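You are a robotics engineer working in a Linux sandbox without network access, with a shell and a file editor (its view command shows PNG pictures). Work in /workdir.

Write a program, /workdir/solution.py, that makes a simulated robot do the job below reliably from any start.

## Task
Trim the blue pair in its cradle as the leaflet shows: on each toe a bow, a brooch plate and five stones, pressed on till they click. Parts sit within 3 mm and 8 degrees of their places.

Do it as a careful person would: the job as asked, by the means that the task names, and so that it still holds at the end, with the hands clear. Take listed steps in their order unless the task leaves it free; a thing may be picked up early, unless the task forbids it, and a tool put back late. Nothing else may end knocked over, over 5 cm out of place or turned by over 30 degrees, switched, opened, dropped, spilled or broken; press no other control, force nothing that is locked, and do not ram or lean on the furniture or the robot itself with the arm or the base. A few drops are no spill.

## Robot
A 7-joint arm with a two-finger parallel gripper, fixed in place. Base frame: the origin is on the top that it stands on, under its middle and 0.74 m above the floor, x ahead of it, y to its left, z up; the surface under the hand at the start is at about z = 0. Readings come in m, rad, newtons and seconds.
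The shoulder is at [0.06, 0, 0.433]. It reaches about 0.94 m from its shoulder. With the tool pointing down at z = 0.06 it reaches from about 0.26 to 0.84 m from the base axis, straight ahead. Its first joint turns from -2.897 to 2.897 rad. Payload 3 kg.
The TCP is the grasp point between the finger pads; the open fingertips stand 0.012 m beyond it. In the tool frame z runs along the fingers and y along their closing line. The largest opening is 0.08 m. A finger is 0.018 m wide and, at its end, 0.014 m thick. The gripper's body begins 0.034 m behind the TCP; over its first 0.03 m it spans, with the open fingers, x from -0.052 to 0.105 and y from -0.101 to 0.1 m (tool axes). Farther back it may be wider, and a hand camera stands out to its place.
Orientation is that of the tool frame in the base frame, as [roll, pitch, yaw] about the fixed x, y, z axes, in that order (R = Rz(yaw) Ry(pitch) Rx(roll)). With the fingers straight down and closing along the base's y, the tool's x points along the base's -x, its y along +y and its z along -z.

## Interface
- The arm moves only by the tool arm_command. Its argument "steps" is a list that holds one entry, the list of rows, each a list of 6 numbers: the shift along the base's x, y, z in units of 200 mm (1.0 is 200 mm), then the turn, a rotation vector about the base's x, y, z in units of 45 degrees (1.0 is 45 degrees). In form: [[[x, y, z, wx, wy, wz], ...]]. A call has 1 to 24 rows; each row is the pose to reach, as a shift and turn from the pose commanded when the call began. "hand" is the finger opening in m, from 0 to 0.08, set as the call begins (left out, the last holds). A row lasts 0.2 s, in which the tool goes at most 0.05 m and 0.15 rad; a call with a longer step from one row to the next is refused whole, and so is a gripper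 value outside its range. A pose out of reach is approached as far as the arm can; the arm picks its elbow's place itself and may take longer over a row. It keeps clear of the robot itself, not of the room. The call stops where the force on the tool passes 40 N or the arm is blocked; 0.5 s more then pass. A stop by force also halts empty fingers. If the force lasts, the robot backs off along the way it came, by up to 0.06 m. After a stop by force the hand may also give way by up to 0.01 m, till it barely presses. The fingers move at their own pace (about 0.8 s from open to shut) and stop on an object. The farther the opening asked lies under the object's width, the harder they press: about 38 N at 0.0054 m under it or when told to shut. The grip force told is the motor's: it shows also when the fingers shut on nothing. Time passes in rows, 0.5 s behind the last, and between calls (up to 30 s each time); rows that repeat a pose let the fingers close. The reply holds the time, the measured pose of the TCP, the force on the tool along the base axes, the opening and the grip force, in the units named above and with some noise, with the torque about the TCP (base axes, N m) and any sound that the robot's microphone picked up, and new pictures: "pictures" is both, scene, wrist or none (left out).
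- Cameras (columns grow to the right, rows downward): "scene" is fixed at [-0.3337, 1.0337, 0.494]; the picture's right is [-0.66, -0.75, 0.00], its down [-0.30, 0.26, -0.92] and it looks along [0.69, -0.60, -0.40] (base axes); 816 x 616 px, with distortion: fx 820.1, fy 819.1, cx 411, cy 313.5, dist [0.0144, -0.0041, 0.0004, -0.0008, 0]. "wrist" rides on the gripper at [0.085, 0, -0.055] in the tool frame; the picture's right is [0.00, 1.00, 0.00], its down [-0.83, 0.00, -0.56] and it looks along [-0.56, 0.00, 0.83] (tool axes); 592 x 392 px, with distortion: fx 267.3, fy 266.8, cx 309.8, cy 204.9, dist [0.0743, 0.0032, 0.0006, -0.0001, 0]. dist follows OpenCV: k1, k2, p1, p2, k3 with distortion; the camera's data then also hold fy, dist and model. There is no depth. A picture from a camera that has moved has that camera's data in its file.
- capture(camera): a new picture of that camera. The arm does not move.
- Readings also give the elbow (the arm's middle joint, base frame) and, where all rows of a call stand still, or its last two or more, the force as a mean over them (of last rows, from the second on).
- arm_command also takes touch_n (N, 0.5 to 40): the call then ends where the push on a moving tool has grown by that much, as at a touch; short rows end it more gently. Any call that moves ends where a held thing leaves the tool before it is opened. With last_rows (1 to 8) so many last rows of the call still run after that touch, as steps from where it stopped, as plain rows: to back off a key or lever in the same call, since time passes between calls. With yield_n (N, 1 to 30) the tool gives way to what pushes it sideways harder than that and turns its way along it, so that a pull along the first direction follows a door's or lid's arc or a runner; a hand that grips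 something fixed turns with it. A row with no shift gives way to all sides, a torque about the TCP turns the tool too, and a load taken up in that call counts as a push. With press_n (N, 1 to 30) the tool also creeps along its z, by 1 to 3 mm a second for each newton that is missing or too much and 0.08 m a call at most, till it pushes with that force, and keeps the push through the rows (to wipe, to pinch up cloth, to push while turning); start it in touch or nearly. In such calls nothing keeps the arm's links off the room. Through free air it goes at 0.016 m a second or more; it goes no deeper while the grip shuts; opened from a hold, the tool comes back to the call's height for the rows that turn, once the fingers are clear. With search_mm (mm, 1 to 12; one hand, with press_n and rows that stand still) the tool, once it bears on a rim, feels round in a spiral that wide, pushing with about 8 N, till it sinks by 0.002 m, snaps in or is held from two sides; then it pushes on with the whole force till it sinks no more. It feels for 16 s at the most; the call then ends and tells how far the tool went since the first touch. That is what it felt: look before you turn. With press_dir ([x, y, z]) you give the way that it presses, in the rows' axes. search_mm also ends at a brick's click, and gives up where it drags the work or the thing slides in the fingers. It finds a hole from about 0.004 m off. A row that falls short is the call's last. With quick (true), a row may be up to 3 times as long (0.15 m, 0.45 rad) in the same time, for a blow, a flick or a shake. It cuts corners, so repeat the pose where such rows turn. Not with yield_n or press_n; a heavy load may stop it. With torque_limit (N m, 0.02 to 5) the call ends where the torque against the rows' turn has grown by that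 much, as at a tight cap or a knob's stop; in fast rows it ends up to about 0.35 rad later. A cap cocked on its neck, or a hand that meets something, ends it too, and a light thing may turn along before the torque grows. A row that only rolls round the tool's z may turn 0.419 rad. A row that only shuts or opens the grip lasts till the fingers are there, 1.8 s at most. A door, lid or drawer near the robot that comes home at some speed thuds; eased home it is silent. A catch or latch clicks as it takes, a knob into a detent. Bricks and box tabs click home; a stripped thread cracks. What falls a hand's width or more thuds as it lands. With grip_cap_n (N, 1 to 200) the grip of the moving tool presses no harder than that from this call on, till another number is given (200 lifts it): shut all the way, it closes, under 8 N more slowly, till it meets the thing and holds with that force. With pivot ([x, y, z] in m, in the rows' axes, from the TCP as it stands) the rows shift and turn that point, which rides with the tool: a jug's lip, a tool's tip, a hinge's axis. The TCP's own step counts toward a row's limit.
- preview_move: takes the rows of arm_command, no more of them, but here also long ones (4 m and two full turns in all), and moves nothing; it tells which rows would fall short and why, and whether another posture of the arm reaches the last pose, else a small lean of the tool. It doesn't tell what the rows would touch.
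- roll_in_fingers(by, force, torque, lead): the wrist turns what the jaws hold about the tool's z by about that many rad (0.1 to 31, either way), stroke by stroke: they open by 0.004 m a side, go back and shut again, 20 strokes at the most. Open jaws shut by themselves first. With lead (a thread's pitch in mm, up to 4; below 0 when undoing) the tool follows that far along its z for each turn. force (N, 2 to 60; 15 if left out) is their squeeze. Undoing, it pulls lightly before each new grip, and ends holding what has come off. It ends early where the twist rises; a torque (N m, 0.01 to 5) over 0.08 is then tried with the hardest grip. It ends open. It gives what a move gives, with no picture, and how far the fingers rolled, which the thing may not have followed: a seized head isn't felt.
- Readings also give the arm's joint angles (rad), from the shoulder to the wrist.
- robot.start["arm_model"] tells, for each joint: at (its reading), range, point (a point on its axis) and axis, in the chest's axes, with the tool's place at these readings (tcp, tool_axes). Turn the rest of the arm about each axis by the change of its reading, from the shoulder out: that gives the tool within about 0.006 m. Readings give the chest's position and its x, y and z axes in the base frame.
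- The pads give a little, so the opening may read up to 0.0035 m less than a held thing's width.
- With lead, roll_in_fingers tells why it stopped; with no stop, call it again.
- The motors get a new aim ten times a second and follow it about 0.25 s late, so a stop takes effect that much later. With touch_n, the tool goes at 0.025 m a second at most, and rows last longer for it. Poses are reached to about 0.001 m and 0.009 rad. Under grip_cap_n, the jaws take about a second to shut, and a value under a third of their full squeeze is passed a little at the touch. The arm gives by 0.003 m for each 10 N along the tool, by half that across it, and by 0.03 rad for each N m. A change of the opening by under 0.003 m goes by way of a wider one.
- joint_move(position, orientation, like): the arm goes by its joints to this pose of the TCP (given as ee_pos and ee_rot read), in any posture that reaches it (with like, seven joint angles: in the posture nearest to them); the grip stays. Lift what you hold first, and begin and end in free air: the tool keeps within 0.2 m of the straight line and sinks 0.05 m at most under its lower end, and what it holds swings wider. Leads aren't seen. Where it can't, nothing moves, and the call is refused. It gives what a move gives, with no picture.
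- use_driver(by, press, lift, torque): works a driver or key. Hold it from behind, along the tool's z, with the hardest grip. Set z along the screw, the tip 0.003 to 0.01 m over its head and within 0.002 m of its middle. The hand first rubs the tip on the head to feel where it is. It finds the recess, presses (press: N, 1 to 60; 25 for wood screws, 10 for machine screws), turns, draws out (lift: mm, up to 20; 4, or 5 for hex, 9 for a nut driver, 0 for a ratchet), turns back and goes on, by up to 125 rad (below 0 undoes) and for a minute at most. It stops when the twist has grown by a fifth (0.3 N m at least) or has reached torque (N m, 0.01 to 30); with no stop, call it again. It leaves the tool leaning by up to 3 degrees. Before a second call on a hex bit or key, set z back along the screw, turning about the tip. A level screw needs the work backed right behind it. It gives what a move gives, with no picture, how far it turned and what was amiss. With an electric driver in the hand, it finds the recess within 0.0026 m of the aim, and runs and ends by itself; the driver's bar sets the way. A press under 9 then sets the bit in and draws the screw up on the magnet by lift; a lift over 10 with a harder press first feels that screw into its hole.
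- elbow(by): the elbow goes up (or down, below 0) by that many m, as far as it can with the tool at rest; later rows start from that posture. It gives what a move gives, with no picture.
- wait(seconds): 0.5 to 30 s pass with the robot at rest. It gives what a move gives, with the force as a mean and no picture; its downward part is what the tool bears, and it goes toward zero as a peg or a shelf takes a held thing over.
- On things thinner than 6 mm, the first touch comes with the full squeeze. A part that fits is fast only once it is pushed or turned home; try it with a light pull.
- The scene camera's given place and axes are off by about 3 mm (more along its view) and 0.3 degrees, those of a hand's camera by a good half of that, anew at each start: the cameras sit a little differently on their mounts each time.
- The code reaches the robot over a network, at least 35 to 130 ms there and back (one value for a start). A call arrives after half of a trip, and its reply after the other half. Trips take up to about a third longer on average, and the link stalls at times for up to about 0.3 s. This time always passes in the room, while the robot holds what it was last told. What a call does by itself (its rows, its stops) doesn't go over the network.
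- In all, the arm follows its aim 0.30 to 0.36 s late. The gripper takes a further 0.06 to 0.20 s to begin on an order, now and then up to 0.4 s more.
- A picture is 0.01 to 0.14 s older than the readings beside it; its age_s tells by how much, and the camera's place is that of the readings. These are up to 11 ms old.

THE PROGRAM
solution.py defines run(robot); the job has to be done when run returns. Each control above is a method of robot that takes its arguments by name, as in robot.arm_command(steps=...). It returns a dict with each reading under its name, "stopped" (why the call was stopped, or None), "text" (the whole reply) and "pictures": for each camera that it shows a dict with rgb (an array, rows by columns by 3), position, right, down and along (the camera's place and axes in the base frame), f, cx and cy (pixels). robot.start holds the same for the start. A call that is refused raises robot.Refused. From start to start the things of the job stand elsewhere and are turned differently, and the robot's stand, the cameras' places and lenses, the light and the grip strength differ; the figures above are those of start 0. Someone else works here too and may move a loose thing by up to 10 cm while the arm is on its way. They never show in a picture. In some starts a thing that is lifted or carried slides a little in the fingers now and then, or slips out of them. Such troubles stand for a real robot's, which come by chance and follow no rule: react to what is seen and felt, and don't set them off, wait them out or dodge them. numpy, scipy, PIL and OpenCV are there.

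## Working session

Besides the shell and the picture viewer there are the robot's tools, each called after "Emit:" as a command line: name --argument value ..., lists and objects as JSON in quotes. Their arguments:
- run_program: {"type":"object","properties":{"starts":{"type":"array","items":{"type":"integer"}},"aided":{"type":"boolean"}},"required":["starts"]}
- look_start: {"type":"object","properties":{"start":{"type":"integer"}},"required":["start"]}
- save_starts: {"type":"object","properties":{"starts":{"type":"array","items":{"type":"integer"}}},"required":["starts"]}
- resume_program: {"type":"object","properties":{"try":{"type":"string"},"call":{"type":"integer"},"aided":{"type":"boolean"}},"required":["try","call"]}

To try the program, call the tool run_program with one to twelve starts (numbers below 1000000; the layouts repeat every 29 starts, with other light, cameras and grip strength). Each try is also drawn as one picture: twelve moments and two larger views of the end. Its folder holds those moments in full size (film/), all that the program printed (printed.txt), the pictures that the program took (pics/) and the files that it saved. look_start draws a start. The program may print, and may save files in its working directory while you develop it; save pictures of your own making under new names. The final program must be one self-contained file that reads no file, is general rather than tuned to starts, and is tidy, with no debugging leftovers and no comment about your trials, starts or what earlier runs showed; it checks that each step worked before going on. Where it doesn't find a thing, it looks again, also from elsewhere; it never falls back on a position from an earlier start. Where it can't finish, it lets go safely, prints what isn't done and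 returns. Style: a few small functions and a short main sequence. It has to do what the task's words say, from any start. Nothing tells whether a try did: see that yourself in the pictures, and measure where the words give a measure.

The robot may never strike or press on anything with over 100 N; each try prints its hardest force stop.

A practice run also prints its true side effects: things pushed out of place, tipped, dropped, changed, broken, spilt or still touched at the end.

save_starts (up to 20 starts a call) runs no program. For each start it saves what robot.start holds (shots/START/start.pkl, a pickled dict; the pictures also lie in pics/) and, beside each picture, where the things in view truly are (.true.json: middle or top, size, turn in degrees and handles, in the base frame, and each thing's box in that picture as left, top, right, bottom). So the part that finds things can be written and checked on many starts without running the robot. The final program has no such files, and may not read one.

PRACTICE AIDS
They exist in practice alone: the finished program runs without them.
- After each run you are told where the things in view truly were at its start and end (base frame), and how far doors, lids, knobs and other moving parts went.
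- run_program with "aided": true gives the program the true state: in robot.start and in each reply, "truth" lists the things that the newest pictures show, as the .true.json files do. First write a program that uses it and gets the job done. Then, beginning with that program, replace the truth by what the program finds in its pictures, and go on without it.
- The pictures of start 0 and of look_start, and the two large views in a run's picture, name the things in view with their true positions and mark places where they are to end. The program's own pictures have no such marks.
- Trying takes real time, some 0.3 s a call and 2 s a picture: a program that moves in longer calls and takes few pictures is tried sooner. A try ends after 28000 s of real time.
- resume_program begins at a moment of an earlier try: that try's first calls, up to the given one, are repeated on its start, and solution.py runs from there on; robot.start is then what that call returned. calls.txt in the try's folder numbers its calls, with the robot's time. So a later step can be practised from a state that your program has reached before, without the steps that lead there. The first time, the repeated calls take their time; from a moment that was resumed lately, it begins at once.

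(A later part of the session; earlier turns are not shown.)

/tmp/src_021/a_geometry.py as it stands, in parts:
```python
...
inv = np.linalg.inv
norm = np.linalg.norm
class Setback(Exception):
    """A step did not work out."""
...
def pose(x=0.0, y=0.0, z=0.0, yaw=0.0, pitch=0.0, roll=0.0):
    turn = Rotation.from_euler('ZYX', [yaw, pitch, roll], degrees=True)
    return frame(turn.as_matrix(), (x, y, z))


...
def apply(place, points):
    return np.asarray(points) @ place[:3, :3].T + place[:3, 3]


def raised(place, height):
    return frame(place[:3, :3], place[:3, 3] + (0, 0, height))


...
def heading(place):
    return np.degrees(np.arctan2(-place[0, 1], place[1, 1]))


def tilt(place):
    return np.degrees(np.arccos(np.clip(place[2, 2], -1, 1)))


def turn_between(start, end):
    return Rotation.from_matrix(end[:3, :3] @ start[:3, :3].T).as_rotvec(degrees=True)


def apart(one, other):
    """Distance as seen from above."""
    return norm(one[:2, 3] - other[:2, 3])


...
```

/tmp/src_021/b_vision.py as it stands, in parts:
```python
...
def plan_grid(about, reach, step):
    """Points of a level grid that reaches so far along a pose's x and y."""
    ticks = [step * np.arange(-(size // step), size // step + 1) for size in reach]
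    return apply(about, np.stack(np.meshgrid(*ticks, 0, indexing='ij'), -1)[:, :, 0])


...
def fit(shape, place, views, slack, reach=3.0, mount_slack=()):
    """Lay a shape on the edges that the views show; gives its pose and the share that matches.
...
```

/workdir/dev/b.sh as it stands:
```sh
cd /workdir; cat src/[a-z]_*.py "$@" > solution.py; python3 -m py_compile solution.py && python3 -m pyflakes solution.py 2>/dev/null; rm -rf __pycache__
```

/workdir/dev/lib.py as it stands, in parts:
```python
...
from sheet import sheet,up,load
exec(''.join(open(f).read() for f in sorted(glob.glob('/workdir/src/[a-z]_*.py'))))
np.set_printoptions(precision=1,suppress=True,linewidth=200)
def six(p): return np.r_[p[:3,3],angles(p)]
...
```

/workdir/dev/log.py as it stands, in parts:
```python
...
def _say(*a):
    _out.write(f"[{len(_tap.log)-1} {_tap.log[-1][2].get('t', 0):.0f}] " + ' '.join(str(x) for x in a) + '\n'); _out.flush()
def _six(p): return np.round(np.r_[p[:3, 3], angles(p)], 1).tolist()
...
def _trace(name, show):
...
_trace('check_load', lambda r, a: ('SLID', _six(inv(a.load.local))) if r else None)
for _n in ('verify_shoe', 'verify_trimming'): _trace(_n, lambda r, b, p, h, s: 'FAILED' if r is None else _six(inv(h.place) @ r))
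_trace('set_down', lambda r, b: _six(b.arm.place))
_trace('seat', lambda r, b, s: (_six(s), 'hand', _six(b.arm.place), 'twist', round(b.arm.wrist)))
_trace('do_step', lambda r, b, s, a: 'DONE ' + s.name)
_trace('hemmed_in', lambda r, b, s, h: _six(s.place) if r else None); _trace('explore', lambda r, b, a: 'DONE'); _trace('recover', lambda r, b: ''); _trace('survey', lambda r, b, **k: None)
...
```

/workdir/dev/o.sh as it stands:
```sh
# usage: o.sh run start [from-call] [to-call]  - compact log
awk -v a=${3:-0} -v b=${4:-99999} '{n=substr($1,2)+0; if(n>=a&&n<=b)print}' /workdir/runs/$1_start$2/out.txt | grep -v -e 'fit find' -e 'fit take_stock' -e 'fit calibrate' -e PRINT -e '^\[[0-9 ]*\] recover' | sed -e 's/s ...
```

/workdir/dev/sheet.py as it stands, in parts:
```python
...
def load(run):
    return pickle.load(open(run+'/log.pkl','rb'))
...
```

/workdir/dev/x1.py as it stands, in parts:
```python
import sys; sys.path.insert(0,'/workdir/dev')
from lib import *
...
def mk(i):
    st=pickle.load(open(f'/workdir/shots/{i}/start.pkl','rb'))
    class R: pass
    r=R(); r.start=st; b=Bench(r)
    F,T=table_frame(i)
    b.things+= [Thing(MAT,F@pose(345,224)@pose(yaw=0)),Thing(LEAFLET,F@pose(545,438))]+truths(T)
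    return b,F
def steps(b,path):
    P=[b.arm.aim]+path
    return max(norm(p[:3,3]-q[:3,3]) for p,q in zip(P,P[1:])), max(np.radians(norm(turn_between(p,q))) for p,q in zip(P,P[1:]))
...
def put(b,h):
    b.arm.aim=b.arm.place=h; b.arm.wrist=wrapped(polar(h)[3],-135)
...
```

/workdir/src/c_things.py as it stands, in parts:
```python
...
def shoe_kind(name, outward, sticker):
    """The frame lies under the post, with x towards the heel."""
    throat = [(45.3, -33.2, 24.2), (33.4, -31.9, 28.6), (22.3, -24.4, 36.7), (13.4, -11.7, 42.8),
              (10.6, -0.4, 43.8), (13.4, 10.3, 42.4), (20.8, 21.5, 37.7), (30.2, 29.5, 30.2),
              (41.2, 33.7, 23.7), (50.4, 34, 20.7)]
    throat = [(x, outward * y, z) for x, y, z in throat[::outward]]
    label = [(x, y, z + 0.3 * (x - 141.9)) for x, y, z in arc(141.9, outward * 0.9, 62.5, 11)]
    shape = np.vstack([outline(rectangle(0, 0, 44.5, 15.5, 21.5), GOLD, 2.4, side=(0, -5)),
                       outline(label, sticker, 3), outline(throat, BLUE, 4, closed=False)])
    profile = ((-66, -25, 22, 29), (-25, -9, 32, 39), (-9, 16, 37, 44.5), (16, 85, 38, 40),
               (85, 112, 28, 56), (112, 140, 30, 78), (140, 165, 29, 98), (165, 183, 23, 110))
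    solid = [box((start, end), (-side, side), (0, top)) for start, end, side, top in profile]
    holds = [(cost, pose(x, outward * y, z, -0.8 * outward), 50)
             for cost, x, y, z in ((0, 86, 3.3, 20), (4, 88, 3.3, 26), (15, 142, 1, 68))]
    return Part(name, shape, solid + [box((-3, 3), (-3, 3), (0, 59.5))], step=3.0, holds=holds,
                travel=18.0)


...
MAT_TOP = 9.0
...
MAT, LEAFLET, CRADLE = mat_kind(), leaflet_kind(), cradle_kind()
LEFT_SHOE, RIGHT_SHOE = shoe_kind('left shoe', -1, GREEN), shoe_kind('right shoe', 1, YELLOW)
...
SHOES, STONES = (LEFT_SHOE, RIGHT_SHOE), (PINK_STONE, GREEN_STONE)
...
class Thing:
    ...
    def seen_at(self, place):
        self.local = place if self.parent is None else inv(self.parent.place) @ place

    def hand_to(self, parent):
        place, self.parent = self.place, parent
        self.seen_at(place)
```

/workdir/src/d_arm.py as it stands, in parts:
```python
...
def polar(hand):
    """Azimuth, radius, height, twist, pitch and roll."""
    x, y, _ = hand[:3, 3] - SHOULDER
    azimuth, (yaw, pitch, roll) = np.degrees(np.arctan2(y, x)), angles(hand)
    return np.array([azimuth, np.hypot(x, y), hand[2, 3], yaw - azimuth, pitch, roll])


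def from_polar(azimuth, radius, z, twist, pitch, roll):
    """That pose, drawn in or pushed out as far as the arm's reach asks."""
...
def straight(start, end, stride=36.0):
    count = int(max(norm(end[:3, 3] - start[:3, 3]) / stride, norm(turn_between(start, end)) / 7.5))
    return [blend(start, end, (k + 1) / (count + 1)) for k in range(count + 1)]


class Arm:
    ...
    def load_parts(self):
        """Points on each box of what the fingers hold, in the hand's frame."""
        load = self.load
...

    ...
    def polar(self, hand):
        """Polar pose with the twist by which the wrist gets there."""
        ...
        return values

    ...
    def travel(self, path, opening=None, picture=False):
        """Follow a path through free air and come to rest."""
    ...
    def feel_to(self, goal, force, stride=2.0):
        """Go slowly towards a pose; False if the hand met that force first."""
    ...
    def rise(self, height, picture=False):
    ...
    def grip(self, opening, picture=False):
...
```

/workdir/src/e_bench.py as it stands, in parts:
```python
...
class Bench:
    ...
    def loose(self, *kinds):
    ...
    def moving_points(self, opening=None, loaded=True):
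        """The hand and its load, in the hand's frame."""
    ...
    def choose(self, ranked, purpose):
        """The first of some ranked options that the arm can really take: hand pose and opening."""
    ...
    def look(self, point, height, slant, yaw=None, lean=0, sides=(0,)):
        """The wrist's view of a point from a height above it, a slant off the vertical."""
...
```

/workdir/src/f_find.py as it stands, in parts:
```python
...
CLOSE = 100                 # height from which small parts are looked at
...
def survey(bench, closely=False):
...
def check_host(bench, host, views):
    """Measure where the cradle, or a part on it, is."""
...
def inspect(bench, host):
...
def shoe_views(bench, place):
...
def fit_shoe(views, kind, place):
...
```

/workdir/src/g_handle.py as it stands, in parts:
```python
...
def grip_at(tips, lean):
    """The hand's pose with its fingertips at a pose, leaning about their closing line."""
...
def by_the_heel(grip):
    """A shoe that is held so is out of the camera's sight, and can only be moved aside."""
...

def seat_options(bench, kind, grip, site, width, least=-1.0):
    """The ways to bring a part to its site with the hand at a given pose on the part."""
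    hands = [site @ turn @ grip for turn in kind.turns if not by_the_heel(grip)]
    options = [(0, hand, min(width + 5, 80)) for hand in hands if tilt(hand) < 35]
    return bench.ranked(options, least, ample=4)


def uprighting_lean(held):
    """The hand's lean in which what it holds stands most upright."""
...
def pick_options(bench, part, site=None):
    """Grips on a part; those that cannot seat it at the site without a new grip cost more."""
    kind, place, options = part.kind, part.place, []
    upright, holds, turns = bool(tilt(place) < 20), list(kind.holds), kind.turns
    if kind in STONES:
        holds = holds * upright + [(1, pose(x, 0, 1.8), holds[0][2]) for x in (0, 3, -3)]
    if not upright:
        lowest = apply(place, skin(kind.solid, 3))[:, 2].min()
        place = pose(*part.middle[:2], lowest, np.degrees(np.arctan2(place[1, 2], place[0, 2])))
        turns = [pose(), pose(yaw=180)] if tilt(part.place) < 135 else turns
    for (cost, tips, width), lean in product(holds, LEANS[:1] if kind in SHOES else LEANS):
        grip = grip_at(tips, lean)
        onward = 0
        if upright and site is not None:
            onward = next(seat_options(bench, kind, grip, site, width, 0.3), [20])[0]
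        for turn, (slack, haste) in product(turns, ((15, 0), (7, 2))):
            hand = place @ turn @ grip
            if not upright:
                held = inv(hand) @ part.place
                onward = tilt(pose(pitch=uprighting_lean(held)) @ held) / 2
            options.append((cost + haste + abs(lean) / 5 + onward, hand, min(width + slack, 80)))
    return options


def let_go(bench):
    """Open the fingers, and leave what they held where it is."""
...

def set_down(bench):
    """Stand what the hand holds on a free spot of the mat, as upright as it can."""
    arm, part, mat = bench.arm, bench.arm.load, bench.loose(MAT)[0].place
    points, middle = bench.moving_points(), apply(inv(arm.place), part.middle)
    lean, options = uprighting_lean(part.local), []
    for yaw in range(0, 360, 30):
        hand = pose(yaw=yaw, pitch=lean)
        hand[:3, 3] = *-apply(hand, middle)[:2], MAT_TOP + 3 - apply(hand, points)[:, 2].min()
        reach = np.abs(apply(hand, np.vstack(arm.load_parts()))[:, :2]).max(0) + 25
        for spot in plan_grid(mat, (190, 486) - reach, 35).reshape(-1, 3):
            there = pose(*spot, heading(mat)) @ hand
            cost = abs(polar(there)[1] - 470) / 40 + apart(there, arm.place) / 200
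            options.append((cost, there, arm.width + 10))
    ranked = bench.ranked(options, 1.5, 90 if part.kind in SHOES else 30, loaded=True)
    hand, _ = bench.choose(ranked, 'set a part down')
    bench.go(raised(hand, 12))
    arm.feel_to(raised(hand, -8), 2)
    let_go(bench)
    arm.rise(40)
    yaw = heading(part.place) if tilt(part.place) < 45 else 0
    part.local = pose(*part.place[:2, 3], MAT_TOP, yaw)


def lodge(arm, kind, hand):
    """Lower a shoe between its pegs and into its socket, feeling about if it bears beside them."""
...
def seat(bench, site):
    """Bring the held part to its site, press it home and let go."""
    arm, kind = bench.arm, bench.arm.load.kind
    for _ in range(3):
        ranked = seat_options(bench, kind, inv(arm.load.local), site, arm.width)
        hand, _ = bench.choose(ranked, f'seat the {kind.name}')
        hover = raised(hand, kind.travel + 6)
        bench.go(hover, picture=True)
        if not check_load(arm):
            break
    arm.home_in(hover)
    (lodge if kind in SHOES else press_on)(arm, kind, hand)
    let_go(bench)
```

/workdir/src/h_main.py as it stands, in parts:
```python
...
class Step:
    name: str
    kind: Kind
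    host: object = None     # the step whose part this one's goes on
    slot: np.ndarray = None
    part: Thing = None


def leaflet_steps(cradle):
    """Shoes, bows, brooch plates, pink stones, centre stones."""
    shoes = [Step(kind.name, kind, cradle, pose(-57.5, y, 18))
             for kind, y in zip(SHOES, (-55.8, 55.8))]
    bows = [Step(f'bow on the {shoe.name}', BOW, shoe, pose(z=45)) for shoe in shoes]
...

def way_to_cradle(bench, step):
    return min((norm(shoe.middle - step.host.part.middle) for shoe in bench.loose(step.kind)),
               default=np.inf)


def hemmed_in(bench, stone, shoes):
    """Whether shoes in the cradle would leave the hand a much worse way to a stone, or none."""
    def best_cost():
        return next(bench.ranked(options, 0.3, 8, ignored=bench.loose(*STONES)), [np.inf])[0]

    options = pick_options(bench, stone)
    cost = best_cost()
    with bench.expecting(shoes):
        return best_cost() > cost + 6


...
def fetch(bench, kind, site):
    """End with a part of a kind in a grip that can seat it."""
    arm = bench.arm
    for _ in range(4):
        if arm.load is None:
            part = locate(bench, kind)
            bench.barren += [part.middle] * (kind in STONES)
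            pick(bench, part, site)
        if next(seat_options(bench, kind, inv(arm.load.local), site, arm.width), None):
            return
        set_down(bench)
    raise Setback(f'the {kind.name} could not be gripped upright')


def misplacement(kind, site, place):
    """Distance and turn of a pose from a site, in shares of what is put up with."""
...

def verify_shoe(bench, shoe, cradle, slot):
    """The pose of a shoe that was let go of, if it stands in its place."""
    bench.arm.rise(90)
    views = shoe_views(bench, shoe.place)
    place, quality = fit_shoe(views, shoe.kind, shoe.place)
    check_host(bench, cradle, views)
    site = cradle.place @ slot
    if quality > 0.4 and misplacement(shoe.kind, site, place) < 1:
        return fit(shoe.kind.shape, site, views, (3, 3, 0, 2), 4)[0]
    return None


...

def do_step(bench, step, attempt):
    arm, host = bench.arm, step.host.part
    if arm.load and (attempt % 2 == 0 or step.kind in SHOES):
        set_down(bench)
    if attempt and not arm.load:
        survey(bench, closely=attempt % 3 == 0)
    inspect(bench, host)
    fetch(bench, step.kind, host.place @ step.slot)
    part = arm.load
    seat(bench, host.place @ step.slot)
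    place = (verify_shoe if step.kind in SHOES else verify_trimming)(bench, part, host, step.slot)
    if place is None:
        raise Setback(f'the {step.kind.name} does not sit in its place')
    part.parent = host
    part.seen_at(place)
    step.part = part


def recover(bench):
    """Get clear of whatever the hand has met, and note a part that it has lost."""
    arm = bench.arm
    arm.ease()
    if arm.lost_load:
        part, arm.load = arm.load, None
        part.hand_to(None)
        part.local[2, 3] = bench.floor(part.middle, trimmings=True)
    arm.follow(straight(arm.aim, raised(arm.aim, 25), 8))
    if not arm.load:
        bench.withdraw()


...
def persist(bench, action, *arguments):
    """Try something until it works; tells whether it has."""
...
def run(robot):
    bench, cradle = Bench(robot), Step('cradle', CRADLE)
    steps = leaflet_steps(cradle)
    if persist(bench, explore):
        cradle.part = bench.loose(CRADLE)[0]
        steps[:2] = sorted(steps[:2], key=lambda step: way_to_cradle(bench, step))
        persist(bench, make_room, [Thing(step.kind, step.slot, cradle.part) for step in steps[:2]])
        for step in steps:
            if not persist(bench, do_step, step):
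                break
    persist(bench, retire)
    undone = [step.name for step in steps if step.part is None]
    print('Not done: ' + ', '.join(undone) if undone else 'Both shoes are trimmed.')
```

```bash
cd /workdir; for s in 48 37; do echo == $s; W=230 sh dev/o.sh 022 $s 20 900 | grep -v -e 'fit fit_shoe' -e take_stock -e check_host -e 'fit exam' -e joint_move| head -40; done
```

```text
== 48
[22 66] explore DONE (63s)
[26 101]     elbow [-0.545,-0.48,1.286,2.491,0.607,0.897,-1.234] [0.33,-0.155,0.415,2.524,0.094,0.764,-0.853]
[32 110] locate ('right shoe',[352.3,47.3,9.0,-4.6,0.0,0.0]) 
[34 113]    fit pick [0.8,0.2,-0.6,0.1,0.0,0.0] q0.82
[39 123] pick ([142.2,1.0,80.8,-0.8,-0.1,0.0],'w',57.2,'polar',[5.0,436.0,114.0,-11.0,-0.0,-0.0],'grip',23.7) 
[40 0] TRUTH held [('left',[369.0,-65.0,63.0],90.0,0,[0.009,0.117]),('righ',[412.0,45.0,79.0],85.0,6,[0.011,0.146])] [494.2,38.9,114.2,-5.6,-0.2,-0.0]
[43 0] TRUTH carried [('left',[369.0,-65.0,63.0],90.0,0,[0.009,0.117]),('righ',[377.0,62.0,70.0],91.0,5,[0.004,0.136])] [459.7,64.0,104.3,-0.3,0.1,0.2]
[44 133]     . touch [] z 97.3 F [0.3,-1.0,-2.1] w 0.0572
[47 138] set_down [461.4,65.4,137.9,-0.3,0.0,0.1] (6s)
[48 0] TRUTH down [('left',[369.0,-65.0,63.0],90.0,0,[0.009,0.117]),('righ',[380.0,62.0,63.0],91.0,0,[0.009,0.117])] [461.4,65.4,137.9,-0.3,0.0,0.1]
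[54 143] locate ('right shoe',[322.9,62.0,9.0,1.1,0.0,0.0]) 
[56 146]    fit pick [0.4,0.3,0.8,0.1,0.0,0.0] q0.78
[60 154]    fit see_load [0.1,0.8,-0.3,0.1,1.1,0.0] q0.89
[61 156] pick ([85.0,3.3,33.0,-0.8,0.1,-0.0],'w',50.4,'polar',[11.0,355.0,67.0,-11.0,0.0,0.0],'grip',23.8) 
[63 160]    fit see_load [0.1,0.2,-0.1,0.1,0.5,0.1] q0.89
[64 164]     . touch [] z 60.3 F [0.5,-0.4,-1.6] w 0.0503
[66 167] seat ([317.0,325.8,27.0,0.1,0.0,0.0],'hand',[401.8,329.9,60.4,-0.8,0.2,0.1],'twist',-26) 
[71 174]    fit verify_shoe [-0.4,0.9,0.0,0.0,0.0,0.0] q0.88
[71 174] verify_shoe [-57.9,56.7,18.0,0.0,0.0,0.0] 
[71 174] do_step DONE right shoe (13s)
[79 184] locate ('left shoe',[312.1,-64.3,9.0,-0.2,0.0,0.0]) 
[82 188]    fit pick [0.0,0.3,0.8,0.0,0.0,0.0] q0.82
[86 196]    fit see_load [-0.1,0.5,-0.6,-0.4,1.2,-0.6] q0.87
[87 197] pick ([86.1,-3.3,32.1,0.8,0.1,0.0],'w',49.9,'polar',[-12.0,346.0,66.0,12.0,0.0,0.0],'grip',24.0) 
[89 201]    fit see_load [-0.0,0.2,0.1,0.1,0.0,-0.2] q0.87
[92 208]     . touch [] z 59.4 F [0.2,0.0,-1.6] w 0.0499
[94 210] seat ([317.2,214.2,27.0,0.1,0.0,0.0],'hand',[402.1,212.1,59.3,0.9,0.0,-0.0],'twist',11) 
[99 218]    fit verify_shoe [-0.9,1.7,0.0,-0.2,0.0,0.0] q0.86
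[99 218] verify_shoe [-58.4,-54.1,18.0,-0.2,0.0,0.0] 
[99 218] do_step DONE left shoe (4s)
== 37
[22 66] explore DONE (64s)
[26 100]     elbow [-0.833,-0.661,1.342,2.47,0.791,1.005,-1.367] [-0.471,-0.279,1.014,2.515,0.337,0.798,-1.038]
[33 109] locate ('right shoe',[308.3,-42.3,9.0,4.9,0.0,0.0]) 
[35 112]    fit pick [1.2,-0.1,-0.4,-0.1,0.0,0.0] q0.82
[39 121] pick ([140.8,1.0,79.7,-0.8,-0.1,-0.0],'w',57.2,'polar',[-5.0,391.0,113.0,9.0,-0.0,0.0],'grip',25.5) 
[40 0] TRUTH held [('left',[449.0,-150.0,63.0],-88.0,0,[0.009,0.117]),('righ',[365.0,-39.0,88.0],95.0,1,[0.033,0.142])] [449.3,-31.4,112.8,4.4,-0.2,0.0]
[43 0] TRUTH carried [('left',[449.0,-150.0,63.0],-88.0,0,[0.009,0.117]),('righ',[375.0,-25.0,79.0],91.0,1,[0.024,0.135])] [460.0,-23.0,104.4,0.3,0.3,-0.0]
[44 132]     . touch [] z 89.0 F [0.9,0.4,-1.6] w 0.0572
[47 137] set_down [459.1,-22.7,128.0,-0.2,0.2,-0.1] (7s)
[48 0] TRUTH down [('left',[449.0,-150.0,63.0],-88.0,0,[0.009,0.117]),('righ',[373.0,-23.0,63.0],90.0,0,[0.009,0.117])] [459.1,-22.7,128.0,-0.2,0.2,-0.1]
[54 143] locate ('right shoe',[317.0,-23.7,9.0,0.3,0.0,0.0]) 
[56 146]    fit pick [0.8,-0.0,-0.5,-0.0,0.0,0.0] q0.86
[61 156] pick ([140.3,1.0,80.1,-0.8,-0.0,0.0],'w',57.1,'polar',[-3.0,399.0,114.0,2.0,-0.0,0.0],'grip',25.8) 
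[62 0] TRUTH held [('left',[449.0,-150.0,63.0],-88.0,0,[0.009,0.117]),('righ',[378.0,-23.0,78.0],90.0,7,[0.009,0.146])] [458.7,-22.1,114.0,-0.8,-0.1,0.1]
[65 0] TRUTH carried [('left',[449.0,-150.0,63.0],-88.0,0,[0.009,0.117]),('righ',[376.0,-25.0,70.0],91.0,6,[0.004,0.136])] [457.1,-22.5,104.3,0.0,0.1,0.2]
[66 167]     . touch [] z 98.7 F [0.3,0.7,-1.0] w 0.0571
[69 172] set_down [458.1,-24.1,139.5,0.2,-0.1,0.1] (7s)
[70 0] TRUTH down [('left',[449.0,-150.0,63.0],-88.0,0,[0.009,0.117]),('righ',[380.0,-26.0,63.0],91.0,0,[0.009,0.117])] [458.1,-24.1,139.5,0.2,-0.1,0.1]
[76 178] locate ('right shoe',[323.9,-27.3,9.0,1.3,0.0,0.0]) 
[78 181]    fit pick [1.0,-0.0,-0.5,-0.0,0.0,0.0] q0.82
[82 189] pick ([142.0,1.0,80.0,-0.8,0.1,0.0],'w',57.1,'polar',[-3.0,405.0,115.0,4.0,-0.0,0.0],'grip',26.0) 
[83 0] TRUTH held [('left',[449.0,-150.0,63.0],-88.0,0,[0.009,0.117]),('righ',[380.0,-26.0,88.0],91.0,0,[0.033,0.143])] [464.7,-23.6,115.0,0.8,-0.1,0.1]
[86 0] TRUTH carried [('left',[449.0,-150.0,63.0],-88.0,0,[0.009,0.117]),('righ',[375.0,-27.0,78.0],91.0,0,[0.023,0.133])] [460.3,-24.7,104.4,0.3,0.2,-0.0]
[87 201]     . touch [] z 89.6 F [-0.2,0.1,-0.9] w 0.0571
[90 206] set_down [460.0,-24.8,129.0,0.2,0.1,-0.0] (7s)
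[91 0] TRUTH down [('left',[449.0,-150.0,63.0],-88.0,0,[0.009,0.117]),('righ',[376.0,-28.0,63.0],91.0,0,[0.009,0.117])] [460.0,-24.8,129.0,0.2,0.1,-0.0]
[97 211] locate ('right shoe',[319.6,-28.7,9.0,1.0,0.0,0.0]) 
[99 215]    fit pick [1.2,-0.1,-0.3,-0.0,0.0,0.0] q0.82
[104 225] pick ([141.1,1.0,81.0,-0.8,-0.3,0.0],'w',57.3,'polar',[-4.0,401.0,115.0,4.0,0.0,0.0],'grip',25.8) 
[105 0] TRUTH held [('left',[449.0,-150.0,63.0],-88.0,0,[0.009,0.117]),('righ',[378.0,-27.0,81.0],91.0,5,[0.015,0.146])] [460.1,-24.8,115.2,0.2,0.0,0.2]
[108 0] TRUTH carried [('left',[449.0,-150.0,63.0],-88.0,0,[0.009,0.117]),('righ',[377.0,-25.0,70.0],90.0,5,[0.004,0.136])] [458.6,-23.4,104.4,-0.2,0.0,0.2]
[109 235]     . touch [] z 103.9 F [0.1,0.1,-1.1] w 0.0571
[112 240] set_down [459.3,-23.7,144.2,-0.2,0.0,0.2] (7s)
[113 0] TRUTH down [('left',[449.0,-150.0,63.0],-88.0,0,[0.009,0.117]),('righ',[382.0,-26.0,63.0],91.0,0,[0.009,0.117])] [459.3,-23.7,144.2,-0.2,0.0,0.2]
[113 0] SETBACK in do_step the right shoe could not be gripped upright
[131 290] locate ('right shoe',[325.6,-26.6,9.0,0.6,0.0,0.0]) 
[133 292]    fit pick [0.5,-0.1,0.8,0.1,0.0,0.0] q0.79
[137 300]    fit see_load [0.7,-0.3,-0.5,0.4,1.3,0.4] q0.89
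[138 302] pick ([88.6,3.3,38.4,-0.8,-0.1,0.0],'w',49.7,'polar',[-3.0,354.0,71.0,3.0,-0.0,-0.0],'grip',26.0) 
[141 307]    fit see_load [0.0,-0.1,0.1,-0.1,-0.0,0.1] q0.89
```

```bash
cd /workdir; W=200 sh dev/o.sh 022 38 20 1900 | grep -E 'SETBACK|DONE|locate|pick|set_down' | cut -c1-130 | awk 'NR<22 || NR>95'; grep -c SETBACK runs/022_start38/out.txt
```

```text
[22 67] explore DONE (63s)
[30 103] locate ('right shoe',[312.3,50.2,9.0,0.0,0.0,0.0]) 
[32 106]    fit pick [0.7,0.1,-0.3,-0.1,0.0,0.0] q0.82
[38 117] pick ([142.4,1.0,80.7,-0.8,-0.2,0.0],'w',57.4,'polar',[7.0,397.0,115.0,-8.0,-0.0,0.0],'grip',31.6) 
[46 138] set_down [461.7,57.4,129.0,0.4,-0.1,-0.0] (11s)
[53 143] locate ('right shoe',[318.6,54.4,9.0,1.1,0.0,0.0]) 
[55 146]    fit pick [1.0,0.3,-0.3,-0.2,0.0,0.0] q0.86
[60 155] pick ([142.1,1.0,80.8,-0.8,-0.3,0.0],'w',57.2,'polar',[8.0,405.0,114.0,-8.0,-0.0,0.0],'grip',32.2) 
[68 176] set_down [461.8,59.4,130.5,-0.2,-0.1,-0.0] (11s)
[75 181] locate ('right shoe',[319.6,55.0,9.0,1.1,0.0,0.0]) 
[77 184]    fit pick [1.2,0.3,-0.3,-0.1,0.0,0.0] q0.89
[80 191] pick ([141.4,1.0,80.1,-0.8,0.2,0.0],'w',57.0,'polar',[8.0,406.0,114.0,-8.0,0.0,-0.0],'grip',31.7) 
[89 213] set_down [460.6,57.3,129.2,-0.2,0.0,-0.0] (12s)
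[96 219] locate ('right shoe',[318.3,55.5,9.0,0.5,0.0,0.0]) 
[98 222]    fit pick [1.2,0.5,-0.3,-0.1,0.0,0.0] q0.79
[105 234] pick ([142.2,1.0,80.5,-0.8,-0.0,0.0],'w',57.1,'polar',[8.0,405.0,114.0,-9.0,-0.0,0.0],'grip',31.8) 
[113 255] set_down [459.8,58.5,129.4,0.1,-0.1,0.0] (12s)
[114 0] SETBACK in do_step the right shoe could not be gripped upright
[132 301] locate ('right shoe',[319.8,55.4,9.0,1.2,0.0,0.0]) 
[134 304]    fit pick [1.0,0.4,-0.3,-0.2,0.0,0.0] q0.86
[138 312] pick ([141.7,1.0,79.9,-0.8,-0.1,-0.0],'w',57.1,'polar',[8.0,406.0,113.0,-8.0,0.0,0.0],'grip',32.0) 
[585 1191]    fit pick [1.4,0.4,-0.2,-0.2,0.0,0.0] q0.89
[590 1201] pick ([141.8,1.0,79.8,-0.8,0.0,0.0],'w',57.0,'polar',[-21.0,430.0,114.0,20.0,0.0,0.0],'grip',32.2) 
[598 1218] set_down [460.8,-151.9,128.2,0.3,0.1,0.2] (8s)
[604 1223] locate ('right shoe',[319.2,-154.2,9.0,0.7,0.0,0.0]) 
[606 1226]    fit pick [0.8,0.6,-0.2,-0.1,0.0,0.0] q0.86
[609 1233] pick ([141.3,1.0,79.7,-0.8,0.1,0.0],'w',57.1,'polar',[-21.0,427.0,115.0,21.0,-0.0,-0.0],'grip',32.3) 
[617 1251] set_down [462.6,-150.4,127.6,-0.0,-0.1,-0.1] (9s)
[618 0] SETBACK in do_step the right shoe could not be gripped upright
[649 1330] locate ('right shoe',[320.0,-154.9,9.0,0.9,0.0,0.0]) 
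[651 1334]    fit pick [1.0,0.4,-0.3,-0.1,0.0,0.0] q0.86
[655 1342] pick ([143.3,1.0,80.9,-0.8,-0.2,0.0],'w',57.4,'polar',[-21.0,431.0,116.0,21.0,-0.0,-0.0],'grip',32.1) 
[663 1361] set_down [462.3,-151.5,128.6,-0.0,0.2,0.3] (10s)
[669 1366] locate ('right shoe',[320.0,-153.7,9.0,1.0,0.0,0.0]) 
[671 1369]    fit pick [0.9,0.2,-0.3,-0.1,0.0,0.0] q0.86
[676 1379] pick ([143.2,1.0,79.5,-0.8,-0.1,0.0],'w',57.1,'polar',[-20.0,430.0,114.0,20.0,-0.0,0.0],'grip',31.8) 
[684 1398] set_down [463.0,-151.0,127.5,-0.0,0.1,0.3] (10s)
[690 1403] locate ('right shoe',[320.1,-155.8,9.0,1.0,0.0,0.0]) 
[692 1406]    fit pick [0.7,0.0,-0.0,-0.1,0.0,0.0] q0.89
[698 1417] pick ([143.5,1.0,79.4,-0.8,-0.4,-0.0],'w',57.2,'polar',[-21.0,431.0,113.0,21.0,-0.0,-0.0],'grip',32.0) 
[706 1436] set_down [464.0,-151.1,127.7,0.0,-0.1,0.1] (10s)
[712 1440] locate ('right shoe',[319.9,-153.7,9.0,0.6,0.0,0.0]) 
[714 1444]    fit pick [1.1,0.6,-0.3,-0.1,0.0,0.0] q0.86
[719 1453] pick ([142.1,1.0,80.5,-0.8,-0.3,0.0],'w',57.2,'polar',[-21.0,429.0,114.0,21.0,-0.0,0.0],'grip',32.1) 
[727 1472] set_down [461.7,-153.0,129.4,0.0,-0.2,0.0] (9s)
[728 0] SETBACK in do_step the right shoe could not be gripped upright
[745 1526] locate ('right shoe',[320.0,-156.1,9.0,0.7,0.0,0.0]) 
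[747 1529]    fit pick [1.0,0.5,-0.3,-0.2,0.0,0.0] q0.89
[751 1537] pick ([143.1,1.0,80.0,-0.8,0.0,-0.0],'w',56.9,'polar',[-21.0,432.0,115.0,21.0,-0.0,0.0],'grip',31.8) 
[759 1556] set_down [460.7,-152.4,128.7,-0.1,-0.1,-0.2] (10s)
[765 1561] locate ('right shoe',[319.1,-153.0,9.0,0.5,0.0,0.0]) 
[767 1564]    fit pick [0.9,0.2,-0.3,-0.1,0.0,0.0] q0.86
[774 1576] pick ([142.5,1.0,80.3,-0.8,-0.2,0.0],'w',57.2,'polar',[-21.0,427.0,113.0,20.0,-0.0,-0.0],'grip',32.1) 
[782 1595] set_down [461.7,-151.1,130.4,-0.3,0.0,0.2] (10s)
[788 1600] locate ('right shoe',[319.5,-153.8,9.0,0.6,0.0,0.0]) 
[790 1602]    fit pick [1.0,-0.0,-0.3,-0.0,0.0,0.0] q0.82
[797 1615] pick ([141.9,1.0,80.2,-0.8,-0.1,0.0],'w',56.9,'polar',[-21.0,429.0,114.0,21.0,0.0,0.0],'grip',31.8) 
[805 1633] set_down [460.7,-149.9,129.7,-0.1,0.0,-0.3] (9s)
[811 1637] locate ('right shoe',[319.3,-152.6,9.0,0.6,0.0,0.0]) 
[813 1640]    fit pick [0.9,-0.0,-0.3,-0.0,0.0,0.0] q0.82
[820 1652] pick ([141.3,1.0,80.3,-0.8,0.1,-0.0],'w',56.7,'polar',[-21.0,428.0,114.0,20.0,0.0,0.0],'grip',32.3) 
[828 1668] set_down [458.1,-150.7,130.2,-0.2,0.0,0.1] (7s)
[829 0] SETBACK in do_step the right shoe could not be gripped upright
[846 1713] locate ('right shoe',[318.2,-151.7,9.0,0.6,0.0,0.0]) 
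[848 1716]    fit pick [1.0,0.5,-0.3,-0.1,0.0,0.0] q0.86
[853 1726] pick ([141.8,1.0,80.7,-0.8,-0.0,-0.0],'w',57.0,'polar',[-20.0,426.0,116.0,20.0,-0.0,0.0],'grip',32.1) 
[861 1742] set_down [459.1,-150.8,128.5,-0.1,0.1,-0.4] (7s)
[867 1746] locate ('right shoe',[318.1,-153.3,9.0,1.2,0.0,0.0]) 
[869 1749]    fit pick [1.0,0.3,-0.3,-0.1,0.0,0.0] q0.86
[875 1760] pick ([141.6,1.0,80.9,-0.8,0.1,-0.0],'w',57.1,'polar',[-21.0,426.0,114.0,21.0,0.0,-0.0],'grip',32.1) 
[883 1776] set_down [390.7,-153.0,130.5,-0.0,0.3,-0.1] (7s)
[890 1782] locate ('right shoe',[249.8,-154.1,9.0,0.9,0.0,0.0]) 
[893 1784]    fit pick [0.1,0.2,1.0,-0.0,0.0,0.0] q0.83
[897 1793] pick ([86.8,3.3,32.0,-0.8,0.0,-0.0],'w',49.7,'polar',[-28.0,314.0,67.0,28.0,0.0,0.0],'grip',32.0) 
[910 1816] do_step DONE right shoe (41s)
[918 1826] locate ('left shoe',[275.1,-42.9,9.0,-0.1,0.0,0.0]) 
[921 1830]    fit pick [0.1,-0.0,1.1,0.0,0.0,0.0] q0.80
[925 1838] pick ([86.4,-3.3,32.2,0.8,-0.3,0.0],'w',49.3,'polar',[-9.0,306.0,66.0,10.0,-0.0,0.0],'grip',31.6) 
[939 1862] do_step DONE left shoe (4s)
8
```

```bash
cd /workdir; cat > dev/ed.py <<'E'
def sub(f,a,b,n=1):
    s=open(f).read(); assert s.count(a)>=1,(f,a); open(f,'w').write(s.replace(a,b) if n==0 else s.replace(a,b,n))
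def between(f,a,b,new):
    s=open(f).read(); i=s.index(a); j=s.index(b,i+1) if b else len(s); open(f,'w').write(s[:i]+new+s[j:])
A,B,C,D,E_,F,G,H=['/workdir/src/'+x for x in('a_geometry.py','b_vision.py','c_things.py','d_arm.py','e_bench.py','f_find.py','g_handle.py','h_main.py')]
E
python3 - <<'E'
import sys; sys.path.insert(0,'/workdir/dev')
from ed import *
sub(C,"""    holds = [(cost, pose(x, outward * y, z, -0.8 * outward), 50)
             for cost, x, y, z in ((0, 86, 3.3, 20), (4, 88, 3.3, 26), (15, 142, 1, 68))]
""","""    holds = [(cost, pose(x, outward * y, z, -0.8 * outward), width) for cost, x, y, z, width
             in ((0, 86, 3.3, 20, 50), (4, 88, 3.3, 26, 50), (15, 142, 1, 68, 57))]
""")
sub(G,'''def seat_options(bench, kind, grip, site, width, least=-1.0):''','''def seat_options(bench, part, grip, site, width, least=-1.0):''')
sub(G,"for turn in kind.turns if not by_the_heel(grip)]","for turn in part.kind.turns if not by_the_heel(grip)]")
sub(G,"return bench.ranked(options, least, ample=4)","return bench.ranked(options, least, ample=4, ignored=[part])")
sub(G,"seat_options(bench, kind, grip, site, width, 0.3)","seat_options(bench, part, grip, site, width, 0.3)")
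sub(G,"seat_options(bench, kind, inv(arm.load.local)","seat_options(bench, arm.load, inv(arm.load.local)")
sub(H,"seat_options(bench, kind, inv(arm.load.local)","seat_options(bench, arm.load, inv(arm.load.local)")
sub(G,"""    ranked = bench.ranked(options, 1.5, 90 if part.kind in SHOES else 30, loaded=True)
""","""    ranked = bench.ranked(options, 1.5, 30, loaded=True)
    if part.kind in SHOES:
        at_waist = part.local @ grip_at(part.kind.holds[0][1], 0)
        ranked = (option for option in ranked
                  if any(bench.ranked([(0, option[1] @ at_waist, 65)], 10, 12)))
""")
between(H,"def way_to_cradle","def hemmed_in",'''def next_step(bench, steps):
    """The first open step. Of two shoes, the one nearer to the cradle, unless it lacks room."""
    def rank(step):
        for shoe in bench.loose(step.kind):
            options = pick_options(bench, shoe, step.site)
            cost = next(bench.ranked(options, 0.3, 5, ignored=[shoe]), [np.inf])[0]
            return cost > 20, norm(shoe.middle - step.host.part.middle)
        return True, np.inf

    pending = [step for step in steps if step.part is None]
    return min((step for step in pending if step.kind in SHOES), key=rank, default=pending[0])


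''')
sub(H,"""    part: Thing = None

""","""    part: Thing = None

    @property
    def site(self):
        return self.host.part.place @ self.slot

""")
between(H,"def do_step(","def recover(",'''def do_step(bench, steps, attempt):
    arm = bench.arm
    if arm.load and (attempt % 2 == 0 or arm.load.kind in SHOES):
        set_down(bench)
    if attempt and not arm.load:
        survey(bench, closely=attempt % 3 == 0)
    step = next_step(bench, steps)
    inspect(bench, step.host.part)
    part = fetch(bench, step.kind, step.site)
    seat(bench, step.site)
    place = (verify_shoe if step.kind in SHOES else verify_trimming)(bench, part, step)
    if place is None:
        raise Setback(f'the {step.kind.name} does not sit in its place')
    part.parent = step.host.part
    part.seen_at(place)
    step.part = part


''')
sub(H,'''    """End with a part of a kind in a grip that can seat it."""''','''    """Take a part of a kind in a grip that can seat it."""''')
sub(H,"""            return
        set_down(bench)
    raise Setback(f'the {kind.name} could not be gripped upright')""","""            return arm.load
        set_down(bench)
    raise Setback(f'the {kind.name} could not be gripped so that it can be seated')""")
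between(H,"def verify_shoe(","def do_step(",'''def verify_shoe(bench, shoe, step):
    """The pose of a shoe that was let go of, if it stands in its place."""
    bench.arm.rise(90)
    views = shoe_views(bench, shoe.place)
    place, quality = fit_shoe(views, shoe.kind, shoe.place)
    check_host(bench, step.host.part, views)
    if quality > 0.4 and misplacement(shoe.kind, step.site, place) < 1:
        return fit(shoe.kind.shape, step.site, views, (3, 3, 0, 2), 4)[0]
    return None


def verify_trimming(bench, part, step):
    """The pose of a trimming that was let go of, if a first or second look shows it in its place."""
    kind = part.kind
    turn = min(kind.turns, key=lambda turn: norm(turn_between(step.site @ turn, part.place)))
    bench.arm.rise(50, picture=True)
    for again in (False, True):
        view = bench.look(part.middle, CLOSE, 15) if again else bench.arm.view()
        if again:
            with suppress(Setback):
                check_host(bench, step.host.part, [view])
        site = step.site @ turn
        place, quality = fit(kind.shape, site, [view], (2, 2, 0, 5), 4)
        if quality > 0.4 and misplacement(kind, site, place) < 1:
            return site if kind in STONES else place
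    return None


''')
sub(H,"""        steps[:2] = sorted(steps[:2], key=lambda step: way_to_cradle(bench, step))
""","")
sub(H,"""        for step in steps:
            if not persist(bench, do_step, step):
""","""        for _ in steps:
            if not persist(bench, do_step, steps):
""")
L='/workdir/dev/log.py'
sub(L,"lambda r, b, p, h, s: 'FAILED' if r is None else _six(inv(h.place) @ r))","lambda r, b, p, s: 'FAILED' if r is None else _six(inv(s.host.part.place) @ r))")
sub(L,"_trace('do_step', lambda r, b, s, a: 'DONE ' + s.name)","_trace('do_step', lambda r, b, s, a: 'DONE %d %s' % (sum(x.part is not None for x in s), b.things and [x.name for x in s if x.part][-1]))")
E
cat > dev/z3.py <<'E'
import sys; sys.path.insert(0,'/workdir/dev')
from x1 import *
for i in range(29):
    b,F=mk(i); cr=b.loose(CRADLE)[0]; cst=Step('c',CRADLE); cst.part=cr; S=leaflet_steps(cst)[:2]; out=[]
    for _ in S:
        put(b,from_polar(0,450,200,45,0,0)); s=next_step(b,S)
        part=b.loose(s.kind)[0]; site=cr.place@s.slot; put(b,from_polar(polar(part.place)[0],450,200,45,0,0))
        o=next(b.ranked(pick_options(b,part,site),0.3,5,ignored=[part]),None)
        out.append(f'{s.name[:1]} '+('NONE' if o is None else f'c{o[0]:.0f} x{(inv(part.place)@o[1])[0,3]:.0f}'))
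        part.parent=cr; part.local=s.slot; s.part=part
    if out[0][0]=='l' or 'x14' in str(out) or 'NONE' in str(out): print(i,out)
# set_down spot test
for i in (8,9,19):
    b,F=mk(i); part=b.loose(RIGHT_SHOE)[0]; hand=part.place@grip_at(RIGHT_SHOE.holds[2][1],0); put(b,hand); b.arm.width=57; part.hand_to(b.arm); b.arm.load=part; put(b,raised(hand,25))
    b.arm.can_follow=lambda p: True
    def go(h,*a,**k): print(i,'from',six(part.place),'to',six(h@part.local),'other',six(b.loose(LEFT_SHOE)[0].place),f'{time.time()-t:.1f}s'); raise Setback
    b.go=go; t=time.time()
    with suppress(Setback): set_down(b)
E
python3 dev/z3.py
```

```text
8 ['r c35 x142', 'l c8 x86']
9 ['l c1 x86', 'r c1 x86']
19 ['l c1 x86', 'r c1 x86']
8 from [309.2 -41.9  34.    5.    0.    0. ] to [ 431.8  499.9   24.  -149.2    0.     0. ] other [ 505. -148.    9. -178.    0.    0.] 1.7s
9 from [312.  50.  34.  -0.   0.   0.] to [249.7  63.2  24.    0.8   0.    0. ] other [276. -43.   9.   0.   0.   0.] 2.6s
19 from [352.2  46.9  34.   -5.    0.    0. ] to [284.7  63.2  24.    0.8   0.    0. ] other [312. -65.   9.   0.   0.   0.] 1.3s
```

```bash
cd /workdir; python3 - <<'E'
import sys; sys.path.insert(0,'/workdir/dev')
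from ed import *
between(G,"def set_down(","def lodge(",'''def free_spots(bench):
    """The ways to stand the held part on the mat as upright as can be, with room for a new grip."""
    arm, part, mat = bench.arm, bench.arm.load, bench.loose(MAT)[0].place
    points, middle = bench.moving_points(), apply(inv(arm.place), part.middle)
    border, dislike_of_way = (5, 0.03) if part.kind in SHOES else (25, 0.005)
    lean, options = uprighting_lean(part.local), []
    for yaw in range(0, 360, 30):
        hand = pose(yaw=yaw, pitch=lean)
        hand[:3, 3] = *-apply(hand, middle)[:2], MAT_TOP + 3 - apply(hand, points)[:, 2].min()
        reach = np.abs(apply(hand, np.vstack(arm.load_parts()))[:, :2]).max(0) + border
        for spot in plan_grid(mat, (190, 486) - reach, 28).reshape(-1, 3):
            there = pose(*spot, heading(mat)) @ hand
            cost = abs(polar(there)[1] - 470) / 40 + dislike_of_way * apart(there, arm.place)
            options.append((cost, there, arm.width + 10))
    for option in bench.ranked(options, 1.5, 30, loaded=True):
        new_grip = option[1] @ part.local @ grip_at(part.kind.holds[0][1], 0)
        if part.kind not in SHOES or any(bench.ranked([(0, new_grip, 65)], 8, 10)):
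            yield option


def set_down(bench):
    arm, part = bench.arm, bench.arm.load
    hand, _ = bench.choose(free_spots(bench), f'set the {part.kind.name} down')
    bench.go(raised(hand, 12))
    arm.feel_to(raised(hand, -8), 2)
    let_go(bench)
    arm.rise(40)
    yaw = heading(part.place) if tilt(part.place) < 45 else 0
    part.local = pose(*part.place[:2, 3], MAT_TOP, yaw)


''')
E
sed -i 's/^for i in range(29)/for i in ()/' dev/z3.py; python3 dev/z3.py
cat > dev/inject.py <<'E'
_po = press_on
_rng = np.random.default_rng()
def press_on(arm, kind, hand):
    if kind in STONES and _rng.random() < 0.5:
        a = _rng.uniform(0, 6.28); r = _rng.uniform(1.3, 2.4); d = pose(r * np.cos(a), r * np.sin(a))
        _say('INJECT', round(r, 1)); hand = d @ hand
        arm.travel(straight(arm.aim, raised(hand, kind.travel + 6)))
    _say('press_on', kind.name, 'goal z', round(hand[2, 3], 1), 'off', np.round((arm.place - hand)[:2, 3], 1).tolist())
    _po(arm, kind, hand)
E
sh dev/b.sh dev/log.py dev/inject.py
```

```text
8 from [309.2 -41.9  34.    5.    0.    0. ] to [340.7 -28.8  24.    0.8   0.    0. ] other [ 505. -148.    9. -178.    0.    0.] 1.1s
9 from [312.  50.  34.  -0.   0.   0.] to [256.7  77.2  24.    0.8   0.    0. ] other [276. -43.   9.   0.   0.   0.] 2.2s
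19 from [352.2  46.9  34.   -5.    0.    0. ] to [340.7  77.2  24.    0.8   0.    0. ] other [312. -65.   9.   0.   0.   0.] 1.6s
```

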